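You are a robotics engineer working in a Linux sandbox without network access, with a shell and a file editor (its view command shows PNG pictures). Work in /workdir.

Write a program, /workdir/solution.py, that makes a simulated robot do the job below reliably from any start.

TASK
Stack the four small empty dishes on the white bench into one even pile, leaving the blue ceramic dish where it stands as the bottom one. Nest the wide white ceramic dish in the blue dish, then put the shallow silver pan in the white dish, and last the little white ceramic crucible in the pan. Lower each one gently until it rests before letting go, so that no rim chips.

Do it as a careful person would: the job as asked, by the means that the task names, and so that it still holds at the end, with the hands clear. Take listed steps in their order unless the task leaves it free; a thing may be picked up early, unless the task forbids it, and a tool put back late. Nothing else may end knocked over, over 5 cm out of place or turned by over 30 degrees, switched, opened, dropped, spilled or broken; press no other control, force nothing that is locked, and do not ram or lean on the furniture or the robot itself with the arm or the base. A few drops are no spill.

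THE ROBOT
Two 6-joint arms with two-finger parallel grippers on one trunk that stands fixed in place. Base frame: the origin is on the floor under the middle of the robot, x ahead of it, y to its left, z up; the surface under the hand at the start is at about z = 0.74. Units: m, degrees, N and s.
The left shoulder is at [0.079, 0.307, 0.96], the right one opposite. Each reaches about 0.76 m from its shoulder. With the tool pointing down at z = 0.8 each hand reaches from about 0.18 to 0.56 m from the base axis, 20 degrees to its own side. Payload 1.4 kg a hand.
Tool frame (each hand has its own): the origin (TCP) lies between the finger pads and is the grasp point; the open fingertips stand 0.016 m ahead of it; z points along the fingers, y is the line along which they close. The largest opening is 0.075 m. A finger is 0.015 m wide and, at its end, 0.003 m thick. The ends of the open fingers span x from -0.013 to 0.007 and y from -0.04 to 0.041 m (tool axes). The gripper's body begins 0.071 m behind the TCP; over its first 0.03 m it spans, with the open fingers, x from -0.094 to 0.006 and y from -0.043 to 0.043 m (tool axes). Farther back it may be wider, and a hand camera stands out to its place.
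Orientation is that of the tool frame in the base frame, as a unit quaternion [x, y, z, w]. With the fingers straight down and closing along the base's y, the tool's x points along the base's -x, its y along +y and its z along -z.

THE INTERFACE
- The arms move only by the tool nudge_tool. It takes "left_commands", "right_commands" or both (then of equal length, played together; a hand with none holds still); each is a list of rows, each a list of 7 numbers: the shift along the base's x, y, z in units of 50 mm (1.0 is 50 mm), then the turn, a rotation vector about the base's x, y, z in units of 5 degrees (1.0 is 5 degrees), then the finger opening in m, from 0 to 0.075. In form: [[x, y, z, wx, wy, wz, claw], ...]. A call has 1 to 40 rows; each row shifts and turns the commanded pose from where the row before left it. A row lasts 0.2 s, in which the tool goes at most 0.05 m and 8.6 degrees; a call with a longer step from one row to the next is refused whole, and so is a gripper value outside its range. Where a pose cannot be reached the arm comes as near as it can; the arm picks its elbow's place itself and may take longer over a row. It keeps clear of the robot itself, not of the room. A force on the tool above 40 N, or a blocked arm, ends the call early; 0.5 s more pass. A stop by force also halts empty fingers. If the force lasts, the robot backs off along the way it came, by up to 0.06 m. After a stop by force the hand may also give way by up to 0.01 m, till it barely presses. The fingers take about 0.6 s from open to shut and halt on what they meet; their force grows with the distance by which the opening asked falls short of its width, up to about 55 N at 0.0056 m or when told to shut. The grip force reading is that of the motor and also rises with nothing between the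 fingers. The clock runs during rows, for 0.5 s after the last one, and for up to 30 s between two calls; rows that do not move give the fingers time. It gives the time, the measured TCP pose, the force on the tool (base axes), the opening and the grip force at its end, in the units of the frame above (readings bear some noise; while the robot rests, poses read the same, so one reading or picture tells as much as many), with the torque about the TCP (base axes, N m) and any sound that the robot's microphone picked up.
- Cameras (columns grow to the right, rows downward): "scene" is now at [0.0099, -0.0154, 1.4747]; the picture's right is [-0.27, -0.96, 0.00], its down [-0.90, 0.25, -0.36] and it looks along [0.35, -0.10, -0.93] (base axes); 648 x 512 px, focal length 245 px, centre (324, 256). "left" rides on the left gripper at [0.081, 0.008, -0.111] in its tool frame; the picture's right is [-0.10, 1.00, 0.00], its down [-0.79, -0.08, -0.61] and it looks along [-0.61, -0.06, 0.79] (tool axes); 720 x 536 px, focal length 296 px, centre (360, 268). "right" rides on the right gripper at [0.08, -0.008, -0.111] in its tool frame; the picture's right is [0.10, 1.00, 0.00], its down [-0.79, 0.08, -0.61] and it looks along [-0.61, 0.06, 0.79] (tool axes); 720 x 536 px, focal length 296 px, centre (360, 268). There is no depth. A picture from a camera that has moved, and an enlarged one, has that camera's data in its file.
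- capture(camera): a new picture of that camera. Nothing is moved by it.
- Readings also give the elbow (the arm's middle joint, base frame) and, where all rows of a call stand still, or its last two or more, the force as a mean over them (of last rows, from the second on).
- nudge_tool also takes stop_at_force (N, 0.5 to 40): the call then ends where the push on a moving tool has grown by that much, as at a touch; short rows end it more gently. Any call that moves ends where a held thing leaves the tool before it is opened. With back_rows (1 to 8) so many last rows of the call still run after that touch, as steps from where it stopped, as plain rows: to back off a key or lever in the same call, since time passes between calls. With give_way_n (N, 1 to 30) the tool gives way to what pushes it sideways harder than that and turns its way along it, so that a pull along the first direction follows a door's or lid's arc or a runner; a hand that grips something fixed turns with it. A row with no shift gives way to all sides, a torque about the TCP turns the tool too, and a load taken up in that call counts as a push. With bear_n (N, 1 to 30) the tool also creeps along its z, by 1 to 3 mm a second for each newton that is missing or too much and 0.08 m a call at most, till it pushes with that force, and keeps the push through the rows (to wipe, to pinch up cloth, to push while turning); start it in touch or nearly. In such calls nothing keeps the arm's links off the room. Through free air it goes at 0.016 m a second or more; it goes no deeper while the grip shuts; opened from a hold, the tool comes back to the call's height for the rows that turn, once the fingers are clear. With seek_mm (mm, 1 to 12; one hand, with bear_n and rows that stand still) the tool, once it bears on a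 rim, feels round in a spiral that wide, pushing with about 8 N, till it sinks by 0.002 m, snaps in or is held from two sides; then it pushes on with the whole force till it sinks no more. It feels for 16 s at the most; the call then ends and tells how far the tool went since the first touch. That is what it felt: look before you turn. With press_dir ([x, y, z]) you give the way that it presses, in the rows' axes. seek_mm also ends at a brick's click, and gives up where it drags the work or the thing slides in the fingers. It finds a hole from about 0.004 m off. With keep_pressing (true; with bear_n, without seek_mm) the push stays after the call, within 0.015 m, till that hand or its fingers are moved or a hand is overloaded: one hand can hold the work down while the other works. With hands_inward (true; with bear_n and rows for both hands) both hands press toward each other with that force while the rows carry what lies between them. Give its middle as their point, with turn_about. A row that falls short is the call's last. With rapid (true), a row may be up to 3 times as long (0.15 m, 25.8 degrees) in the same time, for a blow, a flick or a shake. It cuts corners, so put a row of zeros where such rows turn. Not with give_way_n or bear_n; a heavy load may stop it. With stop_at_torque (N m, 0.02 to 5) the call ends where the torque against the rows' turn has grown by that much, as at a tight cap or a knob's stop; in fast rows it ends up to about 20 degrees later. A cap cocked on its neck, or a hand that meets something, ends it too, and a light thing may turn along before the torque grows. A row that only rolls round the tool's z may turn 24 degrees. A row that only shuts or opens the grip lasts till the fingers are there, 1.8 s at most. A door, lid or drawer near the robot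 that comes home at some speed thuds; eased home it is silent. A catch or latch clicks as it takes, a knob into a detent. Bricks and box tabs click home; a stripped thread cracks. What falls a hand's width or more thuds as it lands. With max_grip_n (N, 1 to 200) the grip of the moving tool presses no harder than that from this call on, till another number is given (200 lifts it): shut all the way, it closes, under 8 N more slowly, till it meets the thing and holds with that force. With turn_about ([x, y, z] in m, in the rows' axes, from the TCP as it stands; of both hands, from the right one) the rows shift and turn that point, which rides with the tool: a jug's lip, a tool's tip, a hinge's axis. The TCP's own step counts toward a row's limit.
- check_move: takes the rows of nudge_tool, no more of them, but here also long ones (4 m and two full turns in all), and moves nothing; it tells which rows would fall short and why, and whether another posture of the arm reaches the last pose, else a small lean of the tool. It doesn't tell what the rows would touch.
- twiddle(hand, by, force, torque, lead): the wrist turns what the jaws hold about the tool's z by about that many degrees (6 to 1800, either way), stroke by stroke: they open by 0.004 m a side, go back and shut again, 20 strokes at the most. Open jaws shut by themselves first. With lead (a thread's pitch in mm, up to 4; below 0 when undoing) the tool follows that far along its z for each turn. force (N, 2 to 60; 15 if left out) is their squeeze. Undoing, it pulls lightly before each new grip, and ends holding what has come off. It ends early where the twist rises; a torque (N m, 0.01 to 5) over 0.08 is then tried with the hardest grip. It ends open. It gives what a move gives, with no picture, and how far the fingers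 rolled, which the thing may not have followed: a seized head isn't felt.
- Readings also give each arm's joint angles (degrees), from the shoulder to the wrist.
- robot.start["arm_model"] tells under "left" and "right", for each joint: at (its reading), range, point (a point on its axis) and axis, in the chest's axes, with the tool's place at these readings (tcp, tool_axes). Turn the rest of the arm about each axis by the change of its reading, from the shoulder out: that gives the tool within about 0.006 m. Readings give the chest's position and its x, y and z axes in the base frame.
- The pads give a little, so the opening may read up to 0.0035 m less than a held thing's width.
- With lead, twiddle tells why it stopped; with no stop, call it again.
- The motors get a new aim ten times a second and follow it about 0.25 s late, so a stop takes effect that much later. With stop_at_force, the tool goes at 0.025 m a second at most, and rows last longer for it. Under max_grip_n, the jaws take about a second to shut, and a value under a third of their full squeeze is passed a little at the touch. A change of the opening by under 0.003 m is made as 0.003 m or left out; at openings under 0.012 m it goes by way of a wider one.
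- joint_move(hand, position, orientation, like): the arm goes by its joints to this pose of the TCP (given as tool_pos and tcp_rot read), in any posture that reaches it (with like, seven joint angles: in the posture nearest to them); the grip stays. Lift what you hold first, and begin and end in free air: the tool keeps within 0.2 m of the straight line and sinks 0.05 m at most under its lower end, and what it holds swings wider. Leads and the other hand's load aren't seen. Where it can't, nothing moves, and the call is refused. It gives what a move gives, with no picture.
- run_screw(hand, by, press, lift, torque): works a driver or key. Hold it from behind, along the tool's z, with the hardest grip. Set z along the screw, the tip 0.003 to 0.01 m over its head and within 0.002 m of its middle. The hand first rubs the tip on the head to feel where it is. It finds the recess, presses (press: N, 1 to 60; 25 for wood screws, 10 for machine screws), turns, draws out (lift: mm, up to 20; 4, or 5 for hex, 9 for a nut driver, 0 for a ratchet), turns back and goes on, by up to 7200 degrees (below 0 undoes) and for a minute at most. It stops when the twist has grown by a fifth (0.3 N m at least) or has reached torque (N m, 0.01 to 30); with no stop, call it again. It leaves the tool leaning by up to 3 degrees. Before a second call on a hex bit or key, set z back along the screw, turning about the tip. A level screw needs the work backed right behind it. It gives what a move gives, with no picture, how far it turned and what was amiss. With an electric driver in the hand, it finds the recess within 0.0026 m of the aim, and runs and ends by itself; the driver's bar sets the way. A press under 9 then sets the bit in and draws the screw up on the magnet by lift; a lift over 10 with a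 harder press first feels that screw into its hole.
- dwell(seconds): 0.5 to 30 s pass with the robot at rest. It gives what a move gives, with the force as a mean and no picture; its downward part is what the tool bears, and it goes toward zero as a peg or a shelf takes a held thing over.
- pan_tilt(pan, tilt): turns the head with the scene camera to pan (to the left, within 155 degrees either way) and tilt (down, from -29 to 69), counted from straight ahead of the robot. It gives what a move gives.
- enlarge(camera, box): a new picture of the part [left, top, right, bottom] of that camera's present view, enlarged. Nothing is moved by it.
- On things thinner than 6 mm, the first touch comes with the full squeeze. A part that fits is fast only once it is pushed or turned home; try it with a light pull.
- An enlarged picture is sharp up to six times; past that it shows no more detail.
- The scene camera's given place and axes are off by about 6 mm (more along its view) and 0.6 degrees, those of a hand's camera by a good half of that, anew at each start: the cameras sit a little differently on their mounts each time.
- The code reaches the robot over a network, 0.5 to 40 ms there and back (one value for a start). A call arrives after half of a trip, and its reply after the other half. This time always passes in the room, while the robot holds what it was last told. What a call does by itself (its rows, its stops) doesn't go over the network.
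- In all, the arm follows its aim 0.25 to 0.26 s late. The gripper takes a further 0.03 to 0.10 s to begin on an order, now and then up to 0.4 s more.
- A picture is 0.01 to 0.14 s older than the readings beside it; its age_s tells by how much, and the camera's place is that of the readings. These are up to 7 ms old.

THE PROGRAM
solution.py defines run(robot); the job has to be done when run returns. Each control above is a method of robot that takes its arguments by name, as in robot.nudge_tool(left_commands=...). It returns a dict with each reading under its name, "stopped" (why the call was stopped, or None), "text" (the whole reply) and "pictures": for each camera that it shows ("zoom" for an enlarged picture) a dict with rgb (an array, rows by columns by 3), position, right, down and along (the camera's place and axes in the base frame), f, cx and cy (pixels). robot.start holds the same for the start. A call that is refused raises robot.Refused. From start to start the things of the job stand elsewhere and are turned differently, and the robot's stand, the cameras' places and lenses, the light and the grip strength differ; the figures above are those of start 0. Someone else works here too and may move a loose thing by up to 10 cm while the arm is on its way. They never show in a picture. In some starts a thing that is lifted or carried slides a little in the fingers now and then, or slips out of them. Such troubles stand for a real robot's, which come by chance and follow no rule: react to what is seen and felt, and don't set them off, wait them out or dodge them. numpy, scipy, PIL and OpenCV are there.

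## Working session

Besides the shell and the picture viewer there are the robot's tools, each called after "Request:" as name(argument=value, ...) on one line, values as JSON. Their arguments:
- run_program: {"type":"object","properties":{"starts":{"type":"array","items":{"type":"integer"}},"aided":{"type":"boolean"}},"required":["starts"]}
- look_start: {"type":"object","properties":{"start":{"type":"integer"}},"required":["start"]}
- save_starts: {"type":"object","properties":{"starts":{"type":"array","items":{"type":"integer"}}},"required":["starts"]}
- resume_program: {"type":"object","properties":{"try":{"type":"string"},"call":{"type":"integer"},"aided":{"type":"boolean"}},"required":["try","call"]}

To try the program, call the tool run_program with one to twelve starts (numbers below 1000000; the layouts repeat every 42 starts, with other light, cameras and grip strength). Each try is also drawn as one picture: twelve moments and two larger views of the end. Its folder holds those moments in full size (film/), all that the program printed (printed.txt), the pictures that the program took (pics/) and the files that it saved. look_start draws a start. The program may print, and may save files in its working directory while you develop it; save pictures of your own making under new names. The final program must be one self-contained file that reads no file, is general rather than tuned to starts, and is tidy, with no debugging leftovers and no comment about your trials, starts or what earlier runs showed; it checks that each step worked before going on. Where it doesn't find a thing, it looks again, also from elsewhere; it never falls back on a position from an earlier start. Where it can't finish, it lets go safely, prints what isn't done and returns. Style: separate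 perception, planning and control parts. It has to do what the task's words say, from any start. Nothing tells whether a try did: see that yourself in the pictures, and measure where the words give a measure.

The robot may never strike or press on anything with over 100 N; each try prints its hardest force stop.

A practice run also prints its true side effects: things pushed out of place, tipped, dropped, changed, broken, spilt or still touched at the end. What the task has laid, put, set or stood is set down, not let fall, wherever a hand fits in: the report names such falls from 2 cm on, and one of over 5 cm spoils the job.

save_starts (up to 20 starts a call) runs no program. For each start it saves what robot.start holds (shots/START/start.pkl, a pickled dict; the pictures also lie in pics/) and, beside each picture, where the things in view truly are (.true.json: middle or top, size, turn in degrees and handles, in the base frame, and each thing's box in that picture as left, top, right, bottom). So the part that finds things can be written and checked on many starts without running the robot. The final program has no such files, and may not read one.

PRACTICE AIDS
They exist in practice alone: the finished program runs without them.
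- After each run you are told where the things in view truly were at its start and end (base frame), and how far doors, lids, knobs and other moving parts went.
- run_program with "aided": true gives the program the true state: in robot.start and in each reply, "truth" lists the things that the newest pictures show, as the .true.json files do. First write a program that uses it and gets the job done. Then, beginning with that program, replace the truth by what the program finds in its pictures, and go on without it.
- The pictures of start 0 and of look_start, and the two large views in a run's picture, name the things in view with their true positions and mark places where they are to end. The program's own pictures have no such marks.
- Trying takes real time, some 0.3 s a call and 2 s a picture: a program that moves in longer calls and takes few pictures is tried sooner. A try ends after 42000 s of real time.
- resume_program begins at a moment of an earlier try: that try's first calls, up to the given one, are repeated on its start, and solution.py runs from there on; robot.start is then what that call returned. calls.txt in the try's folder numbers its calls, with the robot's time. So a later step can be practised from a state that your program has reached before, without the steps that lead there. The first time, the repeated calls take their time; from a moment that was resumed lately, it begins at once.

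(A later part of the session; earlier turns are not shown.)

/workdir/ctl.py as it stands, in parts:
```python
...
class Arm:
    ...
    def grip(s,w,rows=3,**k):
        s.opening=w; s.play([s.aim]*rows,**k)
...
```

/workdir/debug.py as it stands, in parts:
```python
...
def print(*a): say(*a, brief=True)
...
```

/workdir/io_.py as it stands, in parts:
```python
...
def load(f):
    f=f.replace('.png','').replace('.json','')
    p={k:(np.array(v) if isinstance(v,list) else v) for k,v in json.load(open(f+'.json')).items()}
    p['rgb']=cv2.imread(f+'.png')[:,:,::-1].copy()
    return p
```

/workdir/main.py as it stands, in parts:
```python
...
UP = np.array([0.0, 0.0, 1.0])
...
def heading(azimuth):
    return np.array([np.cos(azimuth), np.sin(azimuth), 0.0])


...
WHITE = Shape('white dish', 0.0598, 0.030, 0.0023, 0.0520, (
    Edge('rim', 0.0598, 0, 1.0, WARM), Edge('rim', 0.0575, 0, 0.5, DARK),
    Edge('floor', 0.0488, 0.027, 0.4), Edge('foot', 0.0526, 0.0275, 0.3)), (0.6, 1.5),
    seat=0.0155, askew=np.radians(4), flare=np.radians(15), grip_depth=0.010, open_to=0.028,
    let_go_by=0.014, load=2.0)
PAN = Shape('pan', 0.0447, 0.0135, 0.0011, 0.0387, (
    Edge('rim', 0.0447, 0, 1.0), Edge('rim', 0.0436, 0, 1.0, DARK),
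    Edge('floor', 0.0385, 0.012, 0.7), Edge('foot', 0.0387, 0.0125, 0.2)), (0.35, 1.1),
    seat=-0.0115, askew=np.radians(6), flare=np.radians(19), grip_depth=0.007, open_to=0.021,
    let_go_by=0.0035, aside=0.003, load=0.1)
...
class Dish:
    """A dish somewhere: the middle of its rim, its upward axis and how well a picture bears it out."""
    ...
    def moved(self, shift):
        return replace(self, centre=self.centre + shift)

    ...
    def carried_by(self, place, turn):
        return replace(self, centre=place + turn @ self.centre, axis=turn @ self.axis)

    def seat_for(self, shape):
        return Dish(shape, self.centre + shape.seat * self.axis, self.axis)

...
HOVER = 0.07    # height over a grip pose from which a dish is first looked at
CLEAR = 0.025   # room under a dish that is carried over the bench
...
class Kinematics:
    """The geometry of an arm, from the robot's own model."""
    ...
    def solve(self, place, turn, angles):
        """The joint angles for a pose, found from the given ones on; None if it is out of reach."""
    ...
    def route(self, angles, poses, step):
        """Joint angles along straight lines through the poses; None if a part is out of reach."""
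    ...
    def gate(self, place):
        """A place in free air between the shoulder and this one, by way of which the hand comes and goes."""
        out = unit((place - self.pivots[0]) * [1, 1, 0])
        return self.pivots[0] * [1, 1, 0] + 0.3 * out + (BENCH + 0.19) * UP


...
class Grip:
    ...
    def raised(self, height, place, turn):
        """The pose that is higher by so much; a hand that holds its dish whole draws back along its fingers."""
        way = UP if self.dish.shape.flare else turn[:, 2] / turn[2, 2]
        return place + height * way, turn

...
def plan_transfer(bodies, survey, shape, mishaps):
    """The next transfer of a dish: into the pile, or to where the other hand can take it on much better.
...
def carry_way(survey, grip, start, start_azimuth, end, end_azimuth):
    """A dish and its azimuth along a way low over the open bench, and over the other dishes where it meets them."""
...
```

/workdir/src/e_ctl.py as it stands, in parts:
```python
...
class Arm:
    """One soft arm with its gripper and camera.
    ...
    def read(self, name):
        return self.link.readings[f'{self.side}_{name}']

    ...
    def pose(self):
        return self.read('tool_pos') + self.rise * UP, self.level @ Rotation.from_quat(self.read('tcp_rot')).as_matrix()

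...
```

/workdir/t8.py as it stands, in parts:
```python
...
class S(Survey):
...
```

Request:
run_program(starts=[29,26,14,38,9,33], aided=true)

```text
start 29: the program ran to its end; ended at 484 s after 236 calls; force stops 0; side effects: kept pan was dropped, not set down; weighing pan was let fall 5 cm into its place; picture: runs/033_start29/film.png
truly, at the start (base frame, m): etching dish middle [0.573, 0.271, 0.755], turned 21.0 degrees; rinsing dish middle [0.604, 0.059, 0.76], turned 90.0 degrees; weighing pan middle [0.496, -0.088, 0.748], turned -22.0 degrees; crucible middle [0.517, 0.464, 0.76], turned -119.0 degrees
truly, at the end (base frame, m): etching dish middle [0.604, 0.059, 0.779], turned -14.0 degrees; rinsing dish middle [0.604, 0.059, 0.76], turned 90.0 degrees; weighing pan middle [0.562, -0.005, 0.778], turned -22.0 degrees; crucible middle [0.517, 0.464, 0.76], turned -119.0 degrees
truly, parts that move: sanding disc turns from 0 (shut) to 360 (open) degrees: 0 at the start, 0 to 0 on the way, 0 at the end; belt sander power switch turns from 0 (shut) to 24 (open) degrees: -0 at the start, -0 to -0 on the way, -0 at the end; belt tension lever turns from 0 (shut) to 40 (open) degrees: -0 at the start, -0 to -0 on the way, -0 at the end; lower grip lever turns from 0 (shut) to 55 (open) degrees: 0 at the start, 0 to 0 on the way, 0 at the end; lower left grip jaw slides from 0 (shut) to 3 (open) mm: 0 at the start, 0 to 0 on the way, 0 at the end; lower right grip jaw slides from 0 (shut) to 3 (open) mm: 0 at the start, 0 to 0 on the way, 0 at the end; upper left grip jaw slides from 0 (shut) to 3 (open) mm: 0 at the start, 0 to 0 on the way, 0 at the end; upper right grip jaw slides from 0 (shut) to 3 (open) mm: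 0 at the start, 0 to 0 on the way, 0 at the end
 72 DROP pan 9 12 T[562.  -5. 778.] foot 0.72 tilt 61 blue [604.  59. 780.]
 73 Looking again: the left arm stopped: the held thing left.
 81 PLAN pan right 0.84 [ 0. 19.] [-24.  36.] RELAY [524.  -56.  753.5]
 88 Looking again: the pan is not where it was.
 95 PLAN pan right 0.66 [ 0. 19.] [-36.  36.] RELAY [524.  -56.  753.5]
 98 Looking again: the pan is not where it was.
106 PLAN pan right 0.60 [  0. -19.] [-48.   0.] RELAY [524.  -56.  753.5]
108 Looking again: the pan is not where it was.
115 Looking again: the pan does not show anywhere.
126 Looking again: the blue dish is not in sight.
138 Looking again: the pan does not show anywhere.
149 Looking again: the pan does not show anywhere.
161 Looking again: no hand can take the pan to the pile.
167 Looking again: the pan does not show anywhere.
178 Looking again: the pan does not show anywhere.
190 Looking again: the pan does not show anywhere.
201 Looking again: the pan does not show anywhere.
213 Looking again: the pan does not show anywhere.
224 Looking again: the blue dish is not in sight.
236 Not done, not in the pile: pan, crucible.
236 END off [ 0  0 14] [-42 -64   5] [-87 405   0]

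start 26: the program ran to its end; ended at 257 s after 156 calls; force stops 0; side effects: weighing pan was let fall 3 cm into its place; picture: runs/033_start26/film.png
truly, at the start (base frame, m): etching dish middle [0.589, 0.206, 0.755], turned -81.0 degrees; rinsing dish middle [0.523, 0.002, 0.76], turned 94.0 degrees; weighing pan middle [0.555, -0.208, 0.748], turned -90.0 degrees; crucible middle [0.398, 0.339, 0.76], turned -133.0 degrees; lower grip lever middle [0.642, -0.231, 0.872], turned to 0.0 degrees (shut 0.0, open 55.0); upper left grip jaw middle [0.688, -0.314, 0.995], slid to 0.0 (shut 0.0, open 0.003); sanding disc middle [0.685, 0.445, 0.965], turned to 0.0 degrees (shut 0.0, open 360.0); upper right grip jaw middle [0.688, -0.345, 0.995], slid to 0.0 (shut 0.0, open 0.003)
truly, at the end (base frame, m): etching dish middle [0.523, 0.002, 0.78], turned -107.0 degrees; rinsing dish middle [0.523, 0.002, 0.76], turned 94.0 degrees; weighing pan middle [0.522, 0.002, 0.776], turned -83.0 degrees; crucible middle [0.523, 0.001, 0.793], turned -122.0 degrees
truly, parts that move: lower grip lever turns from 0 (shut) to 55 (open) degrees: 0 at the start, 0 to 0 on the way, 0 at the end; upper left grip jaw slides from 0 (shut) to 3 (open) mm: 0 at the start, 0 to 0 on the way, 0 at the end; sanding disc turns from 0 (shut) to 360 (open) degrees: 0 at the start, 0 to 0 on the way, 0 at the end; upper right grip jaw slides from 0 (shut) to 3 (open) mm: 0 at the start, 0 to 0 on the way, 0 at the end; belt tension lever turns from 0 (shut) to 40 (open) degrees: -0 at the start, -0 to -0 on the way, -0 at the end; belt sander power switch turns from 0 (shut) to 24 (open) degrees: -0 at the start, -0 to -0 on the way, -0 at the end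; lower left grip jaw slides from 0 (shut) to 3 (open) mm: 0 at the start, 0 to 0 on the way, 0 at the end; lower right grip jaw slides from 0 (shut) to 3 (open) mm: 0 at the start, 0 to 0 on the way, 0 at the end
 68 DROP pan 19 22 T[508.  10. 790.] foot 0.761 tilt 21 blue [523.   2. 780.]
 69 Looking again: the right arm stopped: the held thing left.
156 The four dishes are in one even pile.
156 END off [ 0  0 15] [-1  0  3] [ 0 -1 33]

start 14: the program ran to its end; ended at 254 s after 148 calls; force stops 0; side effects: weighing pan was let fall 4 cm into its place; picture: runs/033_start14/film.png
truly, at the start (base frame, m): etching dish middle [0.461, 0.237, 0.755], turned 17.0 degrees; rinsing dish middle [0.552, 0.035, 0.76], turned 164.0 degrees; weighing pan middle [0.54, -0.151, 0.748], turned 45.0 degrees; crucible middle [0.484, 0.414, 0.76], turned -90.0 degrees; lower grip lever middle [0.642, -0.181, 0.872], turned to 0.0 degrees (shut 0.0, open 55.0); upper left grip jaw middle [0.688, -0.264, 0.995], slid to 0.0 (shut 0.0, open 0.003); upper right grip jaw middle [0.688, -0.295, 0.995], slid to 0.0 (shut 0.0, open 0.003); lower left grip jaw middle [0.688, -0.264, 0.859], slid to 0.0 (shut 0.0, open 0.003); belt tension lever middle [0.742, 0.305, 0.944], turned to -0.0 degrees (shut 0.0, open 40.0); upper grip lever middle [0.642, -0.378, 0.922], turned to 0.0 degrees (shut 0.0, open 55.0); lower right grip jaw middle [0.688, -0.295, 0.859], slid to 0.0 (shut 0.0, open 0.003)
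truly, at the end (base frame, m): etching dish middle [0.551, 0.036, 0.781], turned -10.0 degrees; rinsing dish middle [0.551, 0.036, 0.76], turned 164.0 degrees; weighing pan middle [0.551, 0.036, 0.777], turned 61.0 degrees; crucible middle [0.551, 0.035, 0.794], turned -96.0 degrees; crosshead down button middle [0.562, -0.693, 0.998], slid to -0.0 (shut 0.0, open 0.004); crosshead up button middle [0.562, -0.693, 1.04], slid to -0.0 (shut 0.0, open 0.004); tensile test button middle [0.562, -0.693, 0.945], slid to -0.0 (shut 0.0, open 0.004)
truly, parts that move: lower grip lever turns from 0 (shut) to 55 (open) degrees: 0 at the start, 0 to 0 on the way, 0 at the end; upper left grip jaw slides from 0 (shut) to 3 (open) mm: 0 at the start, 0 to 0 on the way, 0 at the end; upper right grip jaw slides from 0 (shut) to 3 (open) mm: 0 at the start, 0 to 0 on the way, 0 at the end; lower left grip jaw slides from 0 (shut) to 3 (open) mm: 0 at the start, 0 to 0 on the way, 0 at the end; belt tension lever turns from 0 (shut) to 40 (open) degrees: -0 at the start, -0 to -0 on the way, -0 at the end; upper grip lever turns from 0 (shut) to 55 (open) degrees: 0 at the start, 0 to 0 on the way, 0 at the end; lower right grip jaw slides from 0 (shut) to 3 (open) mm: 0 at the start, 0 to 0 on the way, 0 at the end; tensile test button slides from 0 (shut) to 4 (open) mm: -0 at the start, -0 to -0 on the way, -0 at the end
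 71 DROP pan 14 16 T[546.  32. 777.] foot 0.77 tilt 0 blue [551.  36. 780.]
 72 Looking again: the right arm stopped: the held thing left.
148 The four dishes are in one even pile.
148 END off [ 0  0 16] [0 0 4] [ 0 -1 34]

start 38: the program ran to its end; ended at 305 s after 180 calls; force stops 0; side effects: weighing pan was let fall 3 cm into its place; picture: runs/033_start38/film.png
truly, at the start (base frame, m): etching dish middle [0.447, 0.017, 0.755], turned -39.0 degrees; rinsing dish middle [0.559, -0.194, 0.76], turned -176.0 degrees; weighing pan middle [0.508, -0.353, 0.748], turned 46.0 degrees; crucible middle [0.584, 0.239, 0.76], turned 175.0 degrees; lower grip lever middle [0.642, -0.231, 0.872], turned to 0.0 degrees (shut 0.0, open 55.0); upper left grip jaw middle [0.688, -0.314, 0.995], slid to 0.0 (shut 0.0, open 0.003); upper grip lever middle [0.642, -0.428, 0.922], turned to 0.0 degrees (shut 0.0, open 55.0); upper right grip jaw middle [0.688, -0.345, 0.995], slid to 0.0 (shut 0.0, open 0.003); sanding disc middle [0.685, 0.445, 0.965], turned to 0.0 degrees (shut 0.0, open 360.0); lower left grip jaw middle [0.688, -0.314, 0.859], slid to 0.0 (shut 0.0, open 0.003)
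truly, at the end (base frame, m): etching dish middle [0.558, -0.194, 0.78], turned -53.0 degrees; rinsing dish middle [0.558, -0.194, 0.76], turned -176.0 degrees; weighing pan middle [0.559, -0.195, 0.777], turned 65.0 degrees; crucible middle [0.558, -0.192, 0.793], turned -174.0 degrees
truly, parts that move: lower grip lever turns from 0 (shut) to 55 (open) degrees: 0 at the start, 0 to 0 on the way, 0 at the end; upper left grip jaw slides from 0 (shut) to 3 (open) mm: 0 at the start, 0 to 0 on the way, 0 at the end; upper grip lever turns from 0 (shut) to 55 (open) degrees: 0 at the start, 0 to 0 on the way, 0 at the end; upper right grip jaw slides from 0 (shut) to 3 (open) mm: 0 at the start, 0 to 0 on the way, 0 at the end; sanding disc turns from 0 (shut) to 360 (open) degrees: 0 at the start, 0 to 0 on the way, 0 at the end; lower left grip jaw slides from 0 (shut) to 3 (open) mm: 0 at the start, 0 to 0 on the way, 0 at the end; lower right grip jaw slides from 0 (shut) to 3 (open) mm: 0 at the start, 0 to 0 on the way, 0 at the end; test speed dial turns from 0 (shut) to 240 (open) degrees: 120 at the start, 120 to 120 on the way, 120 at the end
 65 DROP pan 10 13 T[ 550. -207.  790.] foot 0.764 tilt 21 blue [ 558. -194.  780.]
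 66 Looking again: the right arm stopped: the held thing left.
101 PLAN crucible left 0.90 [-28.   0.] [0. 0.] RELAY [452.  -8. 780.]
180 The four dishes are in one even pile.
180 END off [ 0  0 15] [ 1 -1  4] [ 0  2 33]

start 9: the program ran to its end; ended at 265 s after 162 calls; force stops 0; side effects: weighing pan was let fall 4 cm into its place; picture: runs/033_start9/film.png
truly, at the start (base frame, m): etching dish middle [0.59, 0.082, 0.755], turned 112.0 degrees; rinsing dish middle [0.496, -0.131, 0.76], turned -81.0 degrees; weighing pan middle [0.569, -0.342, 0.748], turned -56.0 degrees; crucible middle [0.454, 0.269, 0.76], turned 113.0 degrees; lower grip lever middle [0.692, -0.231, 0.872], turned to 0.0 degrees (shut 0.0, open 55.0)
truly, at the end (base frame, m): etching dish middle [0.496, -0.13, 0.78], turned 78.0 degrees; rinsing dish middle [0.495, -0.13, 0.76], turned -80.0 degrees; weighing pan middle [0.496, -0.128, 0.776], turned -44.0 degrees; crucible middle [0.494, -0.131, 0.792], turned 64.0 degrees
truly, parts that move: lower grip lever turns from 0 (shut) to 55 (open) degrees: 0 at the start, 0 to 0 on the way, 0 at the end; sanding disc turns from 0 (shut) to 360 (open) degrees: 0 at the start, 0 to 0 on the way, 0 at the end; belt sander power switch turns from 0 (shut) to 24 (open) degrees: -0 at the start, -0 to -0 on the way, -0 at the end; belt tension lever turns from 0 (shut) to 40 (open) degrees: -0 at the start, -0 to -0 on the way, -0 at the end; lower left grip jaw slides from 0 (shut) to 3 (open) mm: 0 at the start, 0 to 0 on the way, 0 at the end; lower right grip jaw slides from 0 (shut) to 3 (open) mm: 0 at the start, 0 to 0 on the way, 0 at the end; upper left grip jaw slides from 0 (shut) to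 3 (open) mm: 0 at the start, 0 to 0 on the way, 0 at the end; upper right grip jaw slides from 0 (shut) to 3 (open) mm: 0 at the start, 0 to 0 on the way, 0 at the end
 79 DROP pan 15 16 T[ 495. -124.  776.] foot 0.768 tilt 0 blue [ 495. -130.  780.]
 80 Looking again: the right arm stopped: the held thing left.
162 The four dishes are in one even pile.
162 END off [ 1  0 15] [1 2 3] [-1 -1 32]

start 33: the program ran to its end; ended at 268 s after 161 calls; force stops 0; side effects: weighing pan was let fall 4 cm into its place; picture: runs/033_start33/film.png
truly, at the start (base frame, m): etching dish middle [0.517, 0.278, 0.755], turned -22.0 degrees; rinsing dish middle [0.56, 0.053, 0.76], turned 11.0 degrees; weighing pan middle [0.434, -0.214, 0.748], turned 158.0 degrees; crucible middle [0.461, 0.477, 0.76], turned -131.0 degrees; lower grip lever middle [0.642, -0.231, 0.872], turned to 0.0 degrees (shut 0.0, open 55.0)
truly, at the end (base frame, m): etching dish middle [0.56, 0.053, 0.781], turned -47.0 degrees; rinsing dish middle [0.56, 0.053, 0.76], turned 11.0 degrees; weighing pan middle [0.557, 0.053, 0.777], turned -174.0 degrees; crucible middle [0.561, 0.052, 0.794], turned -154.0 degrees; upper grip lever middle [0.642, -0.428, 0.922], turned to 0.0 degrees (shut 0.0, open 55.0)
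truly, parts that move: lower grip lever turns from 0 (shut) to 55 (open) degrees: 0 at the start, 0 to 0 on the way, 0 at the end; upper grip lever turns from 0 (shut) to 55 (open) degrees: 0 at the start, 0 to 0 on the way, 0 at the end; sanding disc turns from 0 (shut) to 360 (open) degrees: 0 at the start, 0 to 0 on the way, 0 at the end; belt sander power switch turns from 0 (shut) to 24 (open) degrees: -0 at the start, -0 to -0 on the way, -0 at the end; belt tension lever turns from 0 (shut) to 40 (open) degrees: -0 at the start, -0 to -0 on the way, -0 at the end; lower left grip jaw slides from 0 (shut) to 3 (open) mm: 0 at the start, 0 to 0 on the way, 0 at the end; lower right grip jaw slides from 0 (shut) to 3 (open) mm: 0 at the start, 0 to 0 on the way, 0 at the end; upper left grip jaw slides from 0 (shut) to 3 (open) mm: 0 at the start, 0 to 0 on the way, 0 at the end
 64 Looking again: the pan is not where it was.
 84 DROP pan 30 33 T[557.  53. 777.] foot 0.769 tilt 1 blue [560.  53. 780.]
 85 Looking again: the right arm stopped: the held thing left.
161 The four dishes are in one even pile.
161 END off [ 0  0 16] [-3  0  4] [ 1 -1 34]
```

```bash
cd /workdir; cat > t36.py <<'EOF'
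import sys; sys.argv=['x','0','0']
exec(open('t8.py').read())
d=pickle.load(open('shots/3/start.pkl','rb')); B={h:Kinematics(d['arm_model'][h],np.array(d['chest position'])) for h in('left','right')}
for sh,tilt,off,z in((PAN,61,.082,.781),(PAN,44,.098,.778),(WHITE,30,.098,.791),(WHITE,-30,.001,.800)):
 print(sh.name,tilt)
 for pile in([.548,-.226],[.45,-.26],[.53,.04],[.6,.06]):
  line=''
  for a in range(0,360,45):
    T={'rinsing dish':pile,'etching dish':[.5,.45],'weighing pan':[.5,-.5],'crucible':[.5,.3]}
    s=S(T,np.array([.735,.395,.953])); w=heading(np.radians(a)); t=np.radians(tilt)
    if sh is PAN: s.pile.append(s.pile[-1].seat_for(WHITE)); del s.loose[WHITE]
    s.loose[sh]=Dish(sh,np.r_[pile,z]+off*w,np.cos(t)*UP+np.sin(t)*w)
    try:
        p=plan_transfer(B,s,sh,Counter()); b=B[p.side]; home=np.array([.2,.45 if p.side=='left' else -.45,1]); q=b.solve(home,Arm.DOWN,b.rest)
        P,R=p.grip.pose(p.dish,p.take_from); up=p.grip.dish.carried_by(*p.grip.raised(CLEAR,P,R))
        r=b.route(q,[(b.gate(P),R),p.grip.raised(HOVER,P,R),(P,R)],.03); r2=r and b.route(r[-1],[p.grip.pose(*k) for k in carry_way(s,p.grip,up,p.take_from,p.goal.moved(UP*.04),p.put_from)],.03)
        line+=f"{a}:{p.side[0]} {p.merit:.2f} {np.degrees(p.take_from):+3.0f}{'R' if p.base is None else ''}{'' if r else ' NOWAY'}{' NOCARRY' if r and not r2 else ''}| "
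    except Trouble: line+=f'{a}: none | '
  print('  ',line,flush=True)
EOF
OMP_NUM_THREADS=1 timeout 560 python3 t36.py
```

```text
pan 61
   0: none | 45: none | 90:l 0.57 +12R NOCARRY| 135:r 0.32 +60| 180:r 0.11 -108 NOCARRY| 225:r 0.20 -60| 270:r 0.32 -12| 315: none | 
   0: none | 45: none | 90:l 0.57 +12R NOCARRY| 135:l 0.38 +60R NOCARRY| 180:l 0.09 -108R NOCARRY| 225:r 0.02 -108| 270:r 0.35 -12 NOWAY| 315: none | 
   0: none | 45: none | 90:l 0.54 +12| 135:l 0.31 +60| 180:l 0.08 -108| 225:r 0.33 -60 NOCARRY| 270:r 0.49 -12| 315: none | 
   0: none | 45: none | 90:l 0.22 +48 NOCARRY| 135:l 0.30 +60 NOCARRY| 180:l 0.08 -108 NOCARRY| 225:l 0.22 -60| 270:r 0.57 -12R NOCARRY| 315: none | 
pan 44
   0: none | 45: none | 90:l 1.00  +0R NOCARRY| 135:r 0.76 +36| 180:r 0.76 -48| 225:r 0.55 -48| 270:r 0.95  +0| 315: none | 
   0: none | 45: none | 90:r 0.57 +12| 135:l 1.00  +0R NOCARRY| 180:l 0.58 -48R| 225:r 0.16 +108| 270:r 0.99  +0| 315: none | 
   0: none | 45: none | 90:l 0.99  +0| 135:l 0.87 +36| 180:l 0.62 +48| 225:r 0.85 -12| 270:r 0.87  +0| 315: none | 
   0: none | 45: none | 90:l 0.56 +24| 135:l 0.78 +12| 180:l 0.58 +48 NOCARRY| 225:l 0.62 -36| 270:r 1.00  +0R| 315: none | 
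white dish 30
   0: none | 45: none | 90:r 0.37 +24| 135:r 1.00  +0| 180:r 0.88 -36| 225:r 0.90 +24| 270:r 0.95  +0| 315: none | 
   0: none | 45: none | 90:r 0.77 +12| 135:r 0.95 -24| 180:r 0.40 -60| 225:r 0.78 +48| 270:r 0.99  +0| 315:r 0.10 -24| 
   0: none | 45: none | 90:l 0.91  +0| 135:l 0.90 +12| 180:l 0.91  +0| 225:l 0.90 -12| 270:r 0.64  +0| 315: none | 
   0: none | 45: none | 90:l 0.67  +0| 135:l 0.67  +0| 180:l 0.67  +0| 225:l 0.66 -12| 270:r 1.00  +0R| 315: none | 
white dish -30
   0:r 0.08 +108 NOCARRY| 45:r 0.24 -60| 90:r 0.57 -36| 135:r 0.12 -12| 180: none | 225: none | 270:r 0.37 +36| 315:r 0.23 +60| 
   0:r 0.08 -108| 45:r 0.24 -60| 90:r 0.61 -48| 135:r 0.37 -12| 180:r 0.10  +0| 225:r 0.26 +24| 270:r 0.58 +48| 315:r 0.24 +60| 
   0:l 0.07 -108 NOCARRY| 45:l 0.21 -60| 90:r 0.30 -24 NOCARRY| 135:r 0.10 +24| 180: none | 225:l 0.23 -12| 270:l 0.52 +36 NOCARRY| 315:l 0.22 +60 NOCARRY| 
   0:l 0.04 -108 NOCARRY| 45:l 0.16 -60 NOCARRY| 90:r 0.08  +0R NOCARRY| 135: none | 180: none | 225: none | 270:l 0.26 +24 NOCARRY| 315:l 0.13 +60 NOCARRY| 
```

```bash
cd /workdir && ls && wc -l src/* && cat build.sh && cat src/a_head.py src/d_plan.py
```

```text
__pycache__
brief.sh
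build.sh
ctl.py
debug.py
dev.py
drop.py
e1.py
e2.py
e3.py
e4.py
ed.py
fits.pkl
good_v1.py
io_.py
kin.py
lg.py
main.py
mkdrop.sh
mont.py
per.py
pics
plot.py
prof.py
reach.py
runs
shots
show.py
solution.py
src
src_v1
st.py
start0
t1.py
t10.py
t11.py
t12.py
t13.py
t14.py
t15.py
t16.py
t17.py
t18.py
t19.py
t2.py
t20.py
t21.py
t22.py
t23.py
t24.py
t25.py
t26.py
t27.py
t28.py
t3.py
t30.py
t31.py
t32.py
t33.py
t34.py
t35.py
t36.py
t4.py
t5.py
t6.py
t7.py
t8.py
t9.py
tab.py
v
  254 src/a_head.py
  280 src/b_perc.py
  204 src/c_survey.py
  217 src/d_plan.py
  547 src/e_ctl.py
 1502 total
#!/bin/sh
cd /workdir; cat src/a_head.py src/b_perc.py src/c_survey.py src/d_plan.py src/e_ctl.py > main.py
if [ "$1" = final ]; then cp main.py solution.py; else cat main.py debug.py > solution.py; fi
python3 -c "import ast;ast.parse(open('/workdir/solution.py').read())"
"""Stack the four dishes: white dish in the blue one, then the pan, then the crucible.

Perception fits models of the dishes to the edges in a picture. The head camera
finds them; the hand cameras measure them against the fingertips, because the
read pose of a hand is off by more than a rim grip allows. Planning picks the
hand and the side to grip from. Control moves the soft arms and checks each step.
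Lengths are in metres and angles in radians.
"""
from collections import Counter
from contextlib import suppress
from dataclasses import dataclass, replace

import cv2
import numpy as np
from scipy import ndimage
from scipy.spatial.transform import Rotation

BENCH = 0.74
UP = np.array([0.0, 0.0, 1.0])


class Trouble(Exception):
    """A step did not work; the job looks again and goes on from what it sees."""


class Unseen(Trouble):
    """The head camera does not show a dish."""


class Dropped(Trouble):
    """A dish has left the fingers."""


class Blocked(Trouble):
    """The hand has run into something."""


# ------------------------------------------------------------------ geometry

def unit(vector):
    return np.asarray(vector, float) / np.linalg.norm(vector)


def heading(azimuth):
    return np.array([np.cos(azimuth), np.sin(azimuth), 0.0])


def turn_by(vector):
    """The rotation matrix of a rotation vector."""
    angle = np.linalg.norm(vector)
    if angle < 1e-12:
        return np.eye(3)
    x, y, z = vector / angle
    cross = np.array([[0, -z, y], [z, 0, -x], [-y, x, 0]])
    return np.eye(3) + np.sin(angle) * cross + (1 - np.cos(angle)) * cross @ cross


def turn_vector(matrix):
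    return Rotation.from_matrix(matrix).as_rotvec()


def angle_between(a, b):
    return np.arctan2(np.linalg.norm(np.cross(a, b)), a @ b)


def turn_onto(a, b):
    """The shortest rotation that takes direction a to direction b."""
    axis = np.cross(a, b)
    return turn_by(axis / max(np.linalg.norm(axis), 1e-12) * angle_between(a, b))


def across(axis):
    """Two unit vectors at right angles to the axis and to each other."""
    first = unit(np.cross([0.0, 1.0, 0.0] if abs(axis[1]) < 0.9 else [1.0, 0.0, 0.0], axis))
    return first, np.cross(axis, first)


def spokes(axis, count):
    first, second = across(axis)
    angles = np.arange(count) * 2 * np.pi / count
    return np.cos(angles)[:, None] * first + np.sin(angles)[:, None] * second


def apart(a, b):
    """The level distance between two points."""
    return np.linalg.norm((a - b)[..., :2], axis=-1)


@dataclass(frozen=True, eq=False)
class Block:
    """A box in the room that the hand has to stay out of."""
    low: np.ndarray
    high: np.ndarray

    def distance(self, points):
        gaps = np.maximum(self.low - points, points - self.high)
        return np.linalg.norm(np.maximum(gaps, 0), axis=-1) + np.minimum(gaps.max(-1), 0)


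# ------------------------------------------------------ the dishes and the hand

GREY = (1 / 3, 1 / 3, 1 / 3)
DARK = (-1 / 3, -1 / 3, -1 / 3)
WARM = (0.6, 0.4, 0.0)


@dataclass(frozen=True)
class Edge:
    """A circle on a dish that shows as an edge, or the side outline from there down to a second circle.

    The inner side of a 'rim' edge is brighter in the tint; other edges may step either way.
    """
    part: str
    radius: float
    depth: float
    weight: float
    tint: tuple = GREY
    down_to: tuple = None


@dataclass(frozen=True)
class Shape:
    name: str
    radius: float
    height: float
    wall: float
    foot: float
    edges: tuple
    shade: tuple             # the range of its brightness, as a share of the bench's
    seat: float = 0.0        # height of its rim over the rim of the dish that it nests in
    askew: float = 0.0       # from this tilt on it does not sit evenly
    flare: float = 0.0       # lean of the wall where it is pinched; 0 if it is gripped whole
    grip_depth: float = 0.0  # how far below the rim the fingertips go
    open_to: float = 0.0     # finger opening on the way in
    let_go_by: float = 0.0   # by how much the fingers open to let it go
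    aside: float = 0.0       # how far off centre it is set down, to leave room for the outer finger
    squeeze: float = 200.0   # limit of the grip force in newtons
    load: float = 0.0        # weight in newtons
    sure: float = 0.42       # the least score of a fit that is believed


BLUE = Shape('blue dish', 0.0598, 0.040, 0.0021, 0.0500, (
    Edge('rim', 0.0598, 0, 1.0, (-0.3, 0.3, 0.7)), Edge('rim', 0.0577, 0, 0.6, (-0.7, -0.3, 0.0)),
    Edge('floor', 0.0488, 0.037, 0.4), Edge('foot', 0.0503, 0.0385, 0.4)), (0.6, 1.4))
WHITE = Shape('white dish', 0.0598, 0.030, 0.0023, 0.0520, (
    Edge('rim', 0.0598, 0, 1.0, WARM), Edge('rim', 0.0575, 0, 0.5, DARK),
    Edge('floor', 0.0488, 0.027, 0.4), Edge('foot', 0.0526, 0.0275, 0.3)), (0.6, 1.5),
    seat=0.0155, askew=np.radians(4), flare=np.radians(15), grip_depth=0.010, open_to=0.028,
    let_go_by=0.014, load=2.0)
PAN = Shape('pan', 0.0447, 0.0135, 0.0011, 0.0387, (
    Edge('rim', 0.0447, 0, 1.0), Edge('rim', 0.0436, 0, 1.0, DARK),
    Edge('floor', 0.0385, 0.012, 0.7), Edge('foot', 0.0387, 0.0125, 0.2)), (0.35, 1.1),
    seat=-0.0115, askew=np.radians(6), flare=np.radians(19), grip_depth=0.007, open_to=0.021,
    let_go_by=0.0035, aside=0.003, load=0.1)
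CRUCIBLE = Shape('crucible', 0.0209, 0.040, 0.0027, 0.0127, (
    Edge('lip', 0.0208, 0, 1.0, WARM), Edge('rim', 0.0182, 0, 1.0, DARK),
    Edge('foot', 0.0126, 0.040, 0.8), Edge('side', 0.0205, 0.003, 0.2, down_to=(0.0194, 0.019)),
    Edge('side', 0.0191, 0.020, 0.25, down_to=(0.0128, 0.039))), (0.7, 1.4),
    seat=0.0285, askew=np.radians(12), grip_depth=0.026, open_to=0.064,
    let_go_by=0.016, squeeze=20.0, load=0.3, sure=0.48)
PILE = (BLUE, WHITE, PAN, CRUCIBLE)
NEST = replace(WHITE, name='white dish in the blue one', height=BLUE.height + WHITE.seat, foot=BLUE.foot, edges=(
    *WHITE.edges[:2], Edge('foot', 0.0598, 0.0155, 0.4), Edge('foot', 0.0503, 0.054, 0.3)))

TIP = np.array([0.0068, 0.0, 0.015])  # the corner of a fingertip that the hand camera sees, tool axes
TIP_MID = np.array([-0.003, 0.0, 0.015])  # the middle of the fingertips
TIP_GAP = 0.003                       # by so much these corners stand wider than the opening
FINGER = ((0.017, 0.0, 0.008, 0.003), (-0.012, -0.022, 0.008, 0.009),
          (-0.067, -0.06, 0.010, 0.023))  # cross-sections: z, from x, to x, thickness


def gripper_parts(opening):
    """The corners of the convex parts of the fingers and the palm, in tool axes."""
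    parts = [[(x, side * (opening / 2 + y), z) for z, x0, x1, thick in FINGER[k:k + 2]
              for x in (x0, x1) for y in (0, thick)] for k in (0, 1) for side in (-1, 1)]
    parts.append([(x, y, z) for x in (-0.094, 0.008) for y in (-0.05, 0.05) for z in (-0.067, -0.09)])
    return np.array(parts)


def hand_points(opening):
    """Points that fill the room taken by the hand, its wrist and its camera, in tool axes."""
    sections = [[(x, y, z) for x in np.linspace(back, 0.008, 5) for y in np.linspace(-half, half, 7)]
                for z, back, half in ((0.017, -0.013, opening / 2 + 0.004), (-0.071, -0.094, 0.055),
                                      (-0.1, -0.094, 0.05), (-0.12, -0.08, 0.04), (-0.2, -0.08, 0.04))]
    camera = np.array([0.086, 0.0, -0.119]) + 0.032 * np.r_[np.eye(3), -np.eye(3)]
    return np.r_[np.linspace(sections[:-1], sections[1:], 6).reshape(-1, 3), camera]


@dataclass(frozen=True, eq=False)
class Dish:
    """A dish somewhere: the middle of its rim, its upward axis and how well a picture bears it out."""
    shape: Shape
    centre: np.ndarray
    axis: np.ndarray
    score: float = 0.0

    def sure(self):
        return self.score > self.shape.sure

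    def likely(self):
        """Whether the fit is good enough, given that the dish was expected there."""
        return self.score > self.shape.sure - 0.1

    def moved(self, shift):
        return replace(self, centre=self.centre + shift)

    def seen_from(self, place, turn):
        return replace(self, centre=(self.centre - place) @ turn, axis=self.axis @ turn)

    def carried_by(self, place, turn):
        return replace(self, centre=place + turn @ self.centre, axis=turn @ self.axis)

    def seat_for(self, shape):
        return Dish(shape, self.centre + shape.seat * self.axis, self.axis)

    def tilt(self):
        return angle_between(self.axis, UP)

    def leans(self):
        return self.tilt() > np.radians(8)

    def sole(self):
        return self.centre - self.shape.height * self.axis

    def tipped(self, turn):
        """The dish turned about the middle of its sole."""
        return replace(self, centre=self.sole() + self.shape.height * turn @ self.axis, axis=turn @ self.axis)

    def bounds(self, margin):
        ring = spokes(self.axis, 36)
        return np.r_[self.centre + ring * (self.shape.radius + margin),
                     self.sole() + ring * (self.shape.foot + margin)]

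    def distance(self, points):
        """How far the points are from the cylinder that holds the dish."""
        out = apart(points, self.centre) - self.shape.radius
        over = points[..., 2] - self.centre[2]
        return np.where((out > 0) & (over > 0), np.hypot(out, over), np.maximum(out, over))

    def hides(self, eye, points, margin=0.001):
        """Which of the points the dish hides from the eye."""
        shape, rays = self.shape, points - eye
        depths = np.linspace(0, shape.height, 8)[:, None]
        sink = -(rays @ self.axis)
        reach = (depths - (self.centre - eye) @ self.axis) / np.where(np.abs(sink) < 1e-9, 1e-9, sink)
        off = np.linalg.norm(eye + reach[..., None] * rays - (self.centre - depths * self.axis)[:, None], axis=-1)
        before = (reach > 0) & (reach < 0.995)
        within = before & (off < shape.radius + (shape.foot - shape.radius) * depths / shape.height + margin)
        through_mouth = (off[0] < shape.radius - shape.wall - margin) & (within == before).all(0) & ~before[-1]
        return within.any(0) & ~(before[0] & through_mouth)


def standing(shape, point):
    return Dish(shape, np.array([point[0], point[1], BENCH + shape.height]), UP)


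# ------------------------------------------------------------------ planning

HOVER = 0.07    # height over a grip pose from which a dish is first looked at
CLEAR = 0.025   # room under a dish that is carried over the bench
SKIM = 0.02     # room under a dish that is carried over another one
AZIMUTHS = np.radians(np.arange(-108, 109, 12))


class Kinematics:
    """The geometry of an arm, from the robot's own model."""

    def __init__(self, model, chest):
        self.real = [k for k, axis in enumerate(model['axis']) if np.linalg.norm(axis) > 0.5]
        self.rest = np.radians(model['at'])[self.real]
        self.low, self.high = np.radians(model['range'])[self.real].T
        self.pivots = np.array(model['point'])[self.real] + chest
        self.axes = np.array([unit(model['axis'][k]) for k in self.real])
        self.place = np.array(model['tcp']) + chest
        self.turn = Rotation.from_matrix(np.array(model['tool_axes']).T).as_matrix()

    def forward(self, angles):
        """The tool's place and turn, and the Jacobian."""
        turn, shift, pivots, axes = np.eye(3), np.zeros(3), [], []
        for pivot, axis, angle in zip(self.pivots, self.axes, angles - self.rest):
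            pivots.append(turn @ pivot + shift)
            axes.append(turn @ axis)
            turn = turn @ turn_by(axis * angle)
            shift = pivots[-1] - turn @ pivot
        place = turn @ self.place + shift
        return place, turn @ self.turn, np.r_[np.cross(axes, place - np.array(pivots)).T, np.array(axes).T]

    def solve(self, place, turn, angles):
        """The joint angles for a pose, found from the given ones on; None if it is out of reach."""
        weights = np.array([1, 1, 1, 0.2, 0.2, 0.2])
        for _ in range(25):
            now, turned, jacobian = self.forward(angles)
            miss, jacobian = weights * np.r_[place - now, turn_vector(turn @ turned.T)], weights[:, None] * jacobian
            if np.linalg.norm(miss) < 2e-4:
                return angles
            step = jacobian.T @ np.linalg.solve(jacobian @ jacobian.T + 1e-4 * np.eye(6), miss)
            angles = np.clip(angles + step * min(1, 0.6 / np.abs(step).max()), self.low + 0.02, self.high - 0.02)
        return None

    def slack(self, poses):
        """The least angle by which a joint stays off its limit over these poses; -1 if one is out of reach."""
        angles, least = self.rest, np.inf
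        for place, turn in poses:
            angles = self.solve(place, turn, angles)
            if angles is None:
                return -1
            least = min(least, (angles - self.low).min(), (self.high - angles).min())
        return least

    def route(self, angles, poses, step):
        """Joint angles along straight lines through the poses; None if a part is out of reach."""
        path = []
        for place, turn in poses:
            start, turned, _ = self.forward(angles)
            twist = turn_vector(turn @ turned.T)
            count = int(np.ceil(max(np.linalg.norm(place - start) / step, np.linalg.norm(twist) / (4 * step), 1)))
            for share in np.arange(1, count + 1) / count:
                angles = self.solve(start + share * (place - start), turn_by(share * twist) @ turned, angles)
                if angles is None:
                    return None
                path.append(angles)
        return path

    def gate(self, place):
        """A place in free air between the shoulder and this one, by way of which the hand comes and goes."""
        out = unit((place - self.pivots[0]) * [1, 1, 0])
        return self.pivots[0] * [1, 1, 0] + 0.3 * out + (BENCH + 0.19) * UP


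def frame(axis, toward):
    side = unit(np.cross(axis, toward))
    return np.c_[np.cross(side, axis), side, axis]


@dataclass(frozen=True, eq=False)
class Grip:
    """A dish in tool axes, and the direction in tool axes that the hand comes along, seen from above."""
    dish: Dish
    outward: np.ndarray
    merit: float = 1.0

    def pose(self, dish, azimuth):
        """The tool pose that makes the gripped dish coincide with this one."""
        turn = frame(dish.axis, heading(azimuth)) @ frame(self.dish.axis, self.outward).T
        return dish.centre - turn @ self.dish.centre, turn

    def raised(self, height, place, turn):
        """The pose that is higher by so much; a hand that holds its dish whole draws back along its fingers."""
        way = UP if self.dish.shape.flare else turn[:, 2] / turn[2, 2]
        return place + height * way, turn

    def azimuth(self, turn):
        x, y, _ = turn @ self.outward
        return np.arctan2(y, x)


def grips_for(shape):
    """Wide dishes are pinched by the near wall, with the camera to either side.

    The crucible is taken whole; a hand that leans more reaches farther, but sees less of it.
    """
    grips = []
    if shape.flare:
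        sin, cos = np.sin(shape.flare), np.cos(shape.flare)
        for side in (1, -1):
            outward, up = np.array([0, side * cos, sin]), np.array([0, side * sin, -cos])
            wall = TIP_MID - [0, 0, shape.grip_depth]
            grips.append(Grip(Dish(shape, wall + (shape.radius - shape.wall / 2) * outward, up), outward))
    else:
        for lean, merit in zip(np.radians([18, 28, 38]), (1.0, 0.9, 0.6)):
            outward, up = np.array([-np.cos(lean), 0, np.sin(lean)]), np.array([-np.sin(lean), 0, -np.cos(lean)])
            grips.append(Grip(Dish(shape, TIP + shape.grip_depth * up, up), outward, merit))
    return grips


def stance(body, grip, dish, survey):
    """The merit and the azimuth of the best way to have this grip on the dish; no merit if there is none."""
    hand = hand_points(dish.shape.open_to)
    others = [other for other in survey.dishes(but=dish.shape)
              if dish.leans() or apart(other.centre, dish.centre) > 0.04]
    choice = 0.0, None
    for azimuth in AZIMUTHS:
        place, turn = grip.pose(dish, azimuth)
        poses = [grip.raised(height, place, turn) for height in (0, CLEAR, HOVER)]
        points = place + hand @ turn.T
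        clear = min([0.03, *(other.distance(points).min() for other in others)])
        if clear < 0.003 or points[:, 2].min() < BENCH - 0.002:
            continue
        slack = body.slack([poses[0], poses[-1], (place + 0.06 * UP + 0.015 * heading(azimuth), turn)])
        gap = min(0.02, *(survey.fixture_gap(at + hand @ turn.T) for at, _ in poses))
        ahead = 1 - 0.3 * azimuth ** 2 if abs(azimuth) < np.radians(61) else 0.2
        merit = np.clip(slack / np.radians(40), 0, 1) ** 1.5 * ahead * clear / 0.03 * np.exp((gap - 0.02) / 0.01)
        if slack > np.radians(5) and merit > choice[0]:
            choice = merit, azimuth
    return choice


@dataclass(frozen=True, eq=False)
class Transfer:
    """One hand's part: take the dish from one azimuth and set it down at the goal from another."""
    merit: float
    side: str
    grip: Grip
    dish: Dish
    take_from: float
    goal: Dish
    put_from: float
    base: Dish = None  # the dish of the pile that the goal is measured from; None on the bench


def transfers(bodies, dish, goal, survey):
    """All the ways in which one hand can take the dish to the goal."""
    found = []
    for side, body in bodies.items():
        for grip in grips_for(dish.shape):
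            take, take_from = stance(body, grip, dish, survey)
            put, put_from = stance(body, grip, goal, survey) if take else (0, None)
            if put:
                found.append(Transfer(grip.merit * take * put, side, grip, dish, take_from, goal, put_from))
    return found


def plan_transfer(bodies, survey, shape, mishaps):
    """The next transfer of a dish: into the pile, or to where the other hand can take it on much better.

    Ways that have gone wrong count for less; mishaps tells how often, by shape and hand.
    """
    def best_of(start, end):
        ways = [replace(way, merit=way.merit * 0.8 ** mishaps[shape, way.side])
                for way in transfers(bodies, start, end, survey)]
        return max(ways, key=lambda way: way.merit, default=None)

    dish = survey.loose[shape]
    base = survey.pile[0] if shape is WHITE else replace(survey.pile[1], shape=NEST)
    goal = survey.pile[-1].seat_for(shape)
    direct = best_of(dish, goal)
    to_beat = 2 * direct.merit if direct else 0.0
    if to_beat < 0.6:
        spots, room = survey.free_spots(shape.radius + 0.03, but=shape)
        stretch = np.max([apart(spots, body.pivots[0]) for body in bodies.values()], 0)
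        for spot in spots[np.argsort(stretch - np.minimum(room, shape.radius + 0.06))[:6]]:
            halt = standing(shape, spot)
            first = best_of(dish, halt)
            second = first and best_of(halt, goal)
            if second and first.merit * second.merit > to_beat:
                return first
    if not direct:
        raise Trouble(f'no hand can take the {shape.name} to the pile')
    return replace(direct, base=base)


def carry_way(survey, grip, start, start_azimuth, end, end_azimuth):
    """A dish and its azimuth along a way low over the open bench, and over the other dishes where it meets them."""
    shape, shares = start.shape, np.linspace(0, 1, max(int(apart(start.centre, end.centre) / 0.02), 2) + 1)
    hand = hand_points(shape.open_to)

    def bowed(inward):
        way = start.centre + shares[:, None] * (end.centre - start.centre)
        way[:-1, 0] -= inward * np.sqrt(np.sin(np.pi * shares[:-1]))
        way[:-1, 2] = min(start.centre[2], end.centre[2])
        for other in survey.dishes(but=shape):
            gap = np.maximum(apart(way, other.centre) - other.shape.radius - shape.radius - 0.03, 0)
            way[:-1, 2] = np.maximum(way[:, 2], other.centre[2] + SKIM + shape.height - gap)[:-1]
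        return [(Dish(shape, point, UP), start_azimuth + share * (end_azimuth - start_azimuth))
                for point, share in zip(way, shares)]

    def room(dish, azimuth):
        place, turn = grip.pose(dish, azimuth)
        return min(survey.room_at(dish.centre) - shape.radius, survey.fixture_gap(place + hand @ turn.T), 0.03)

    return max(map(bowed, (0, 0.02, 0.04)), key=lambda way: sum(room(*stage) for stage in way))
```

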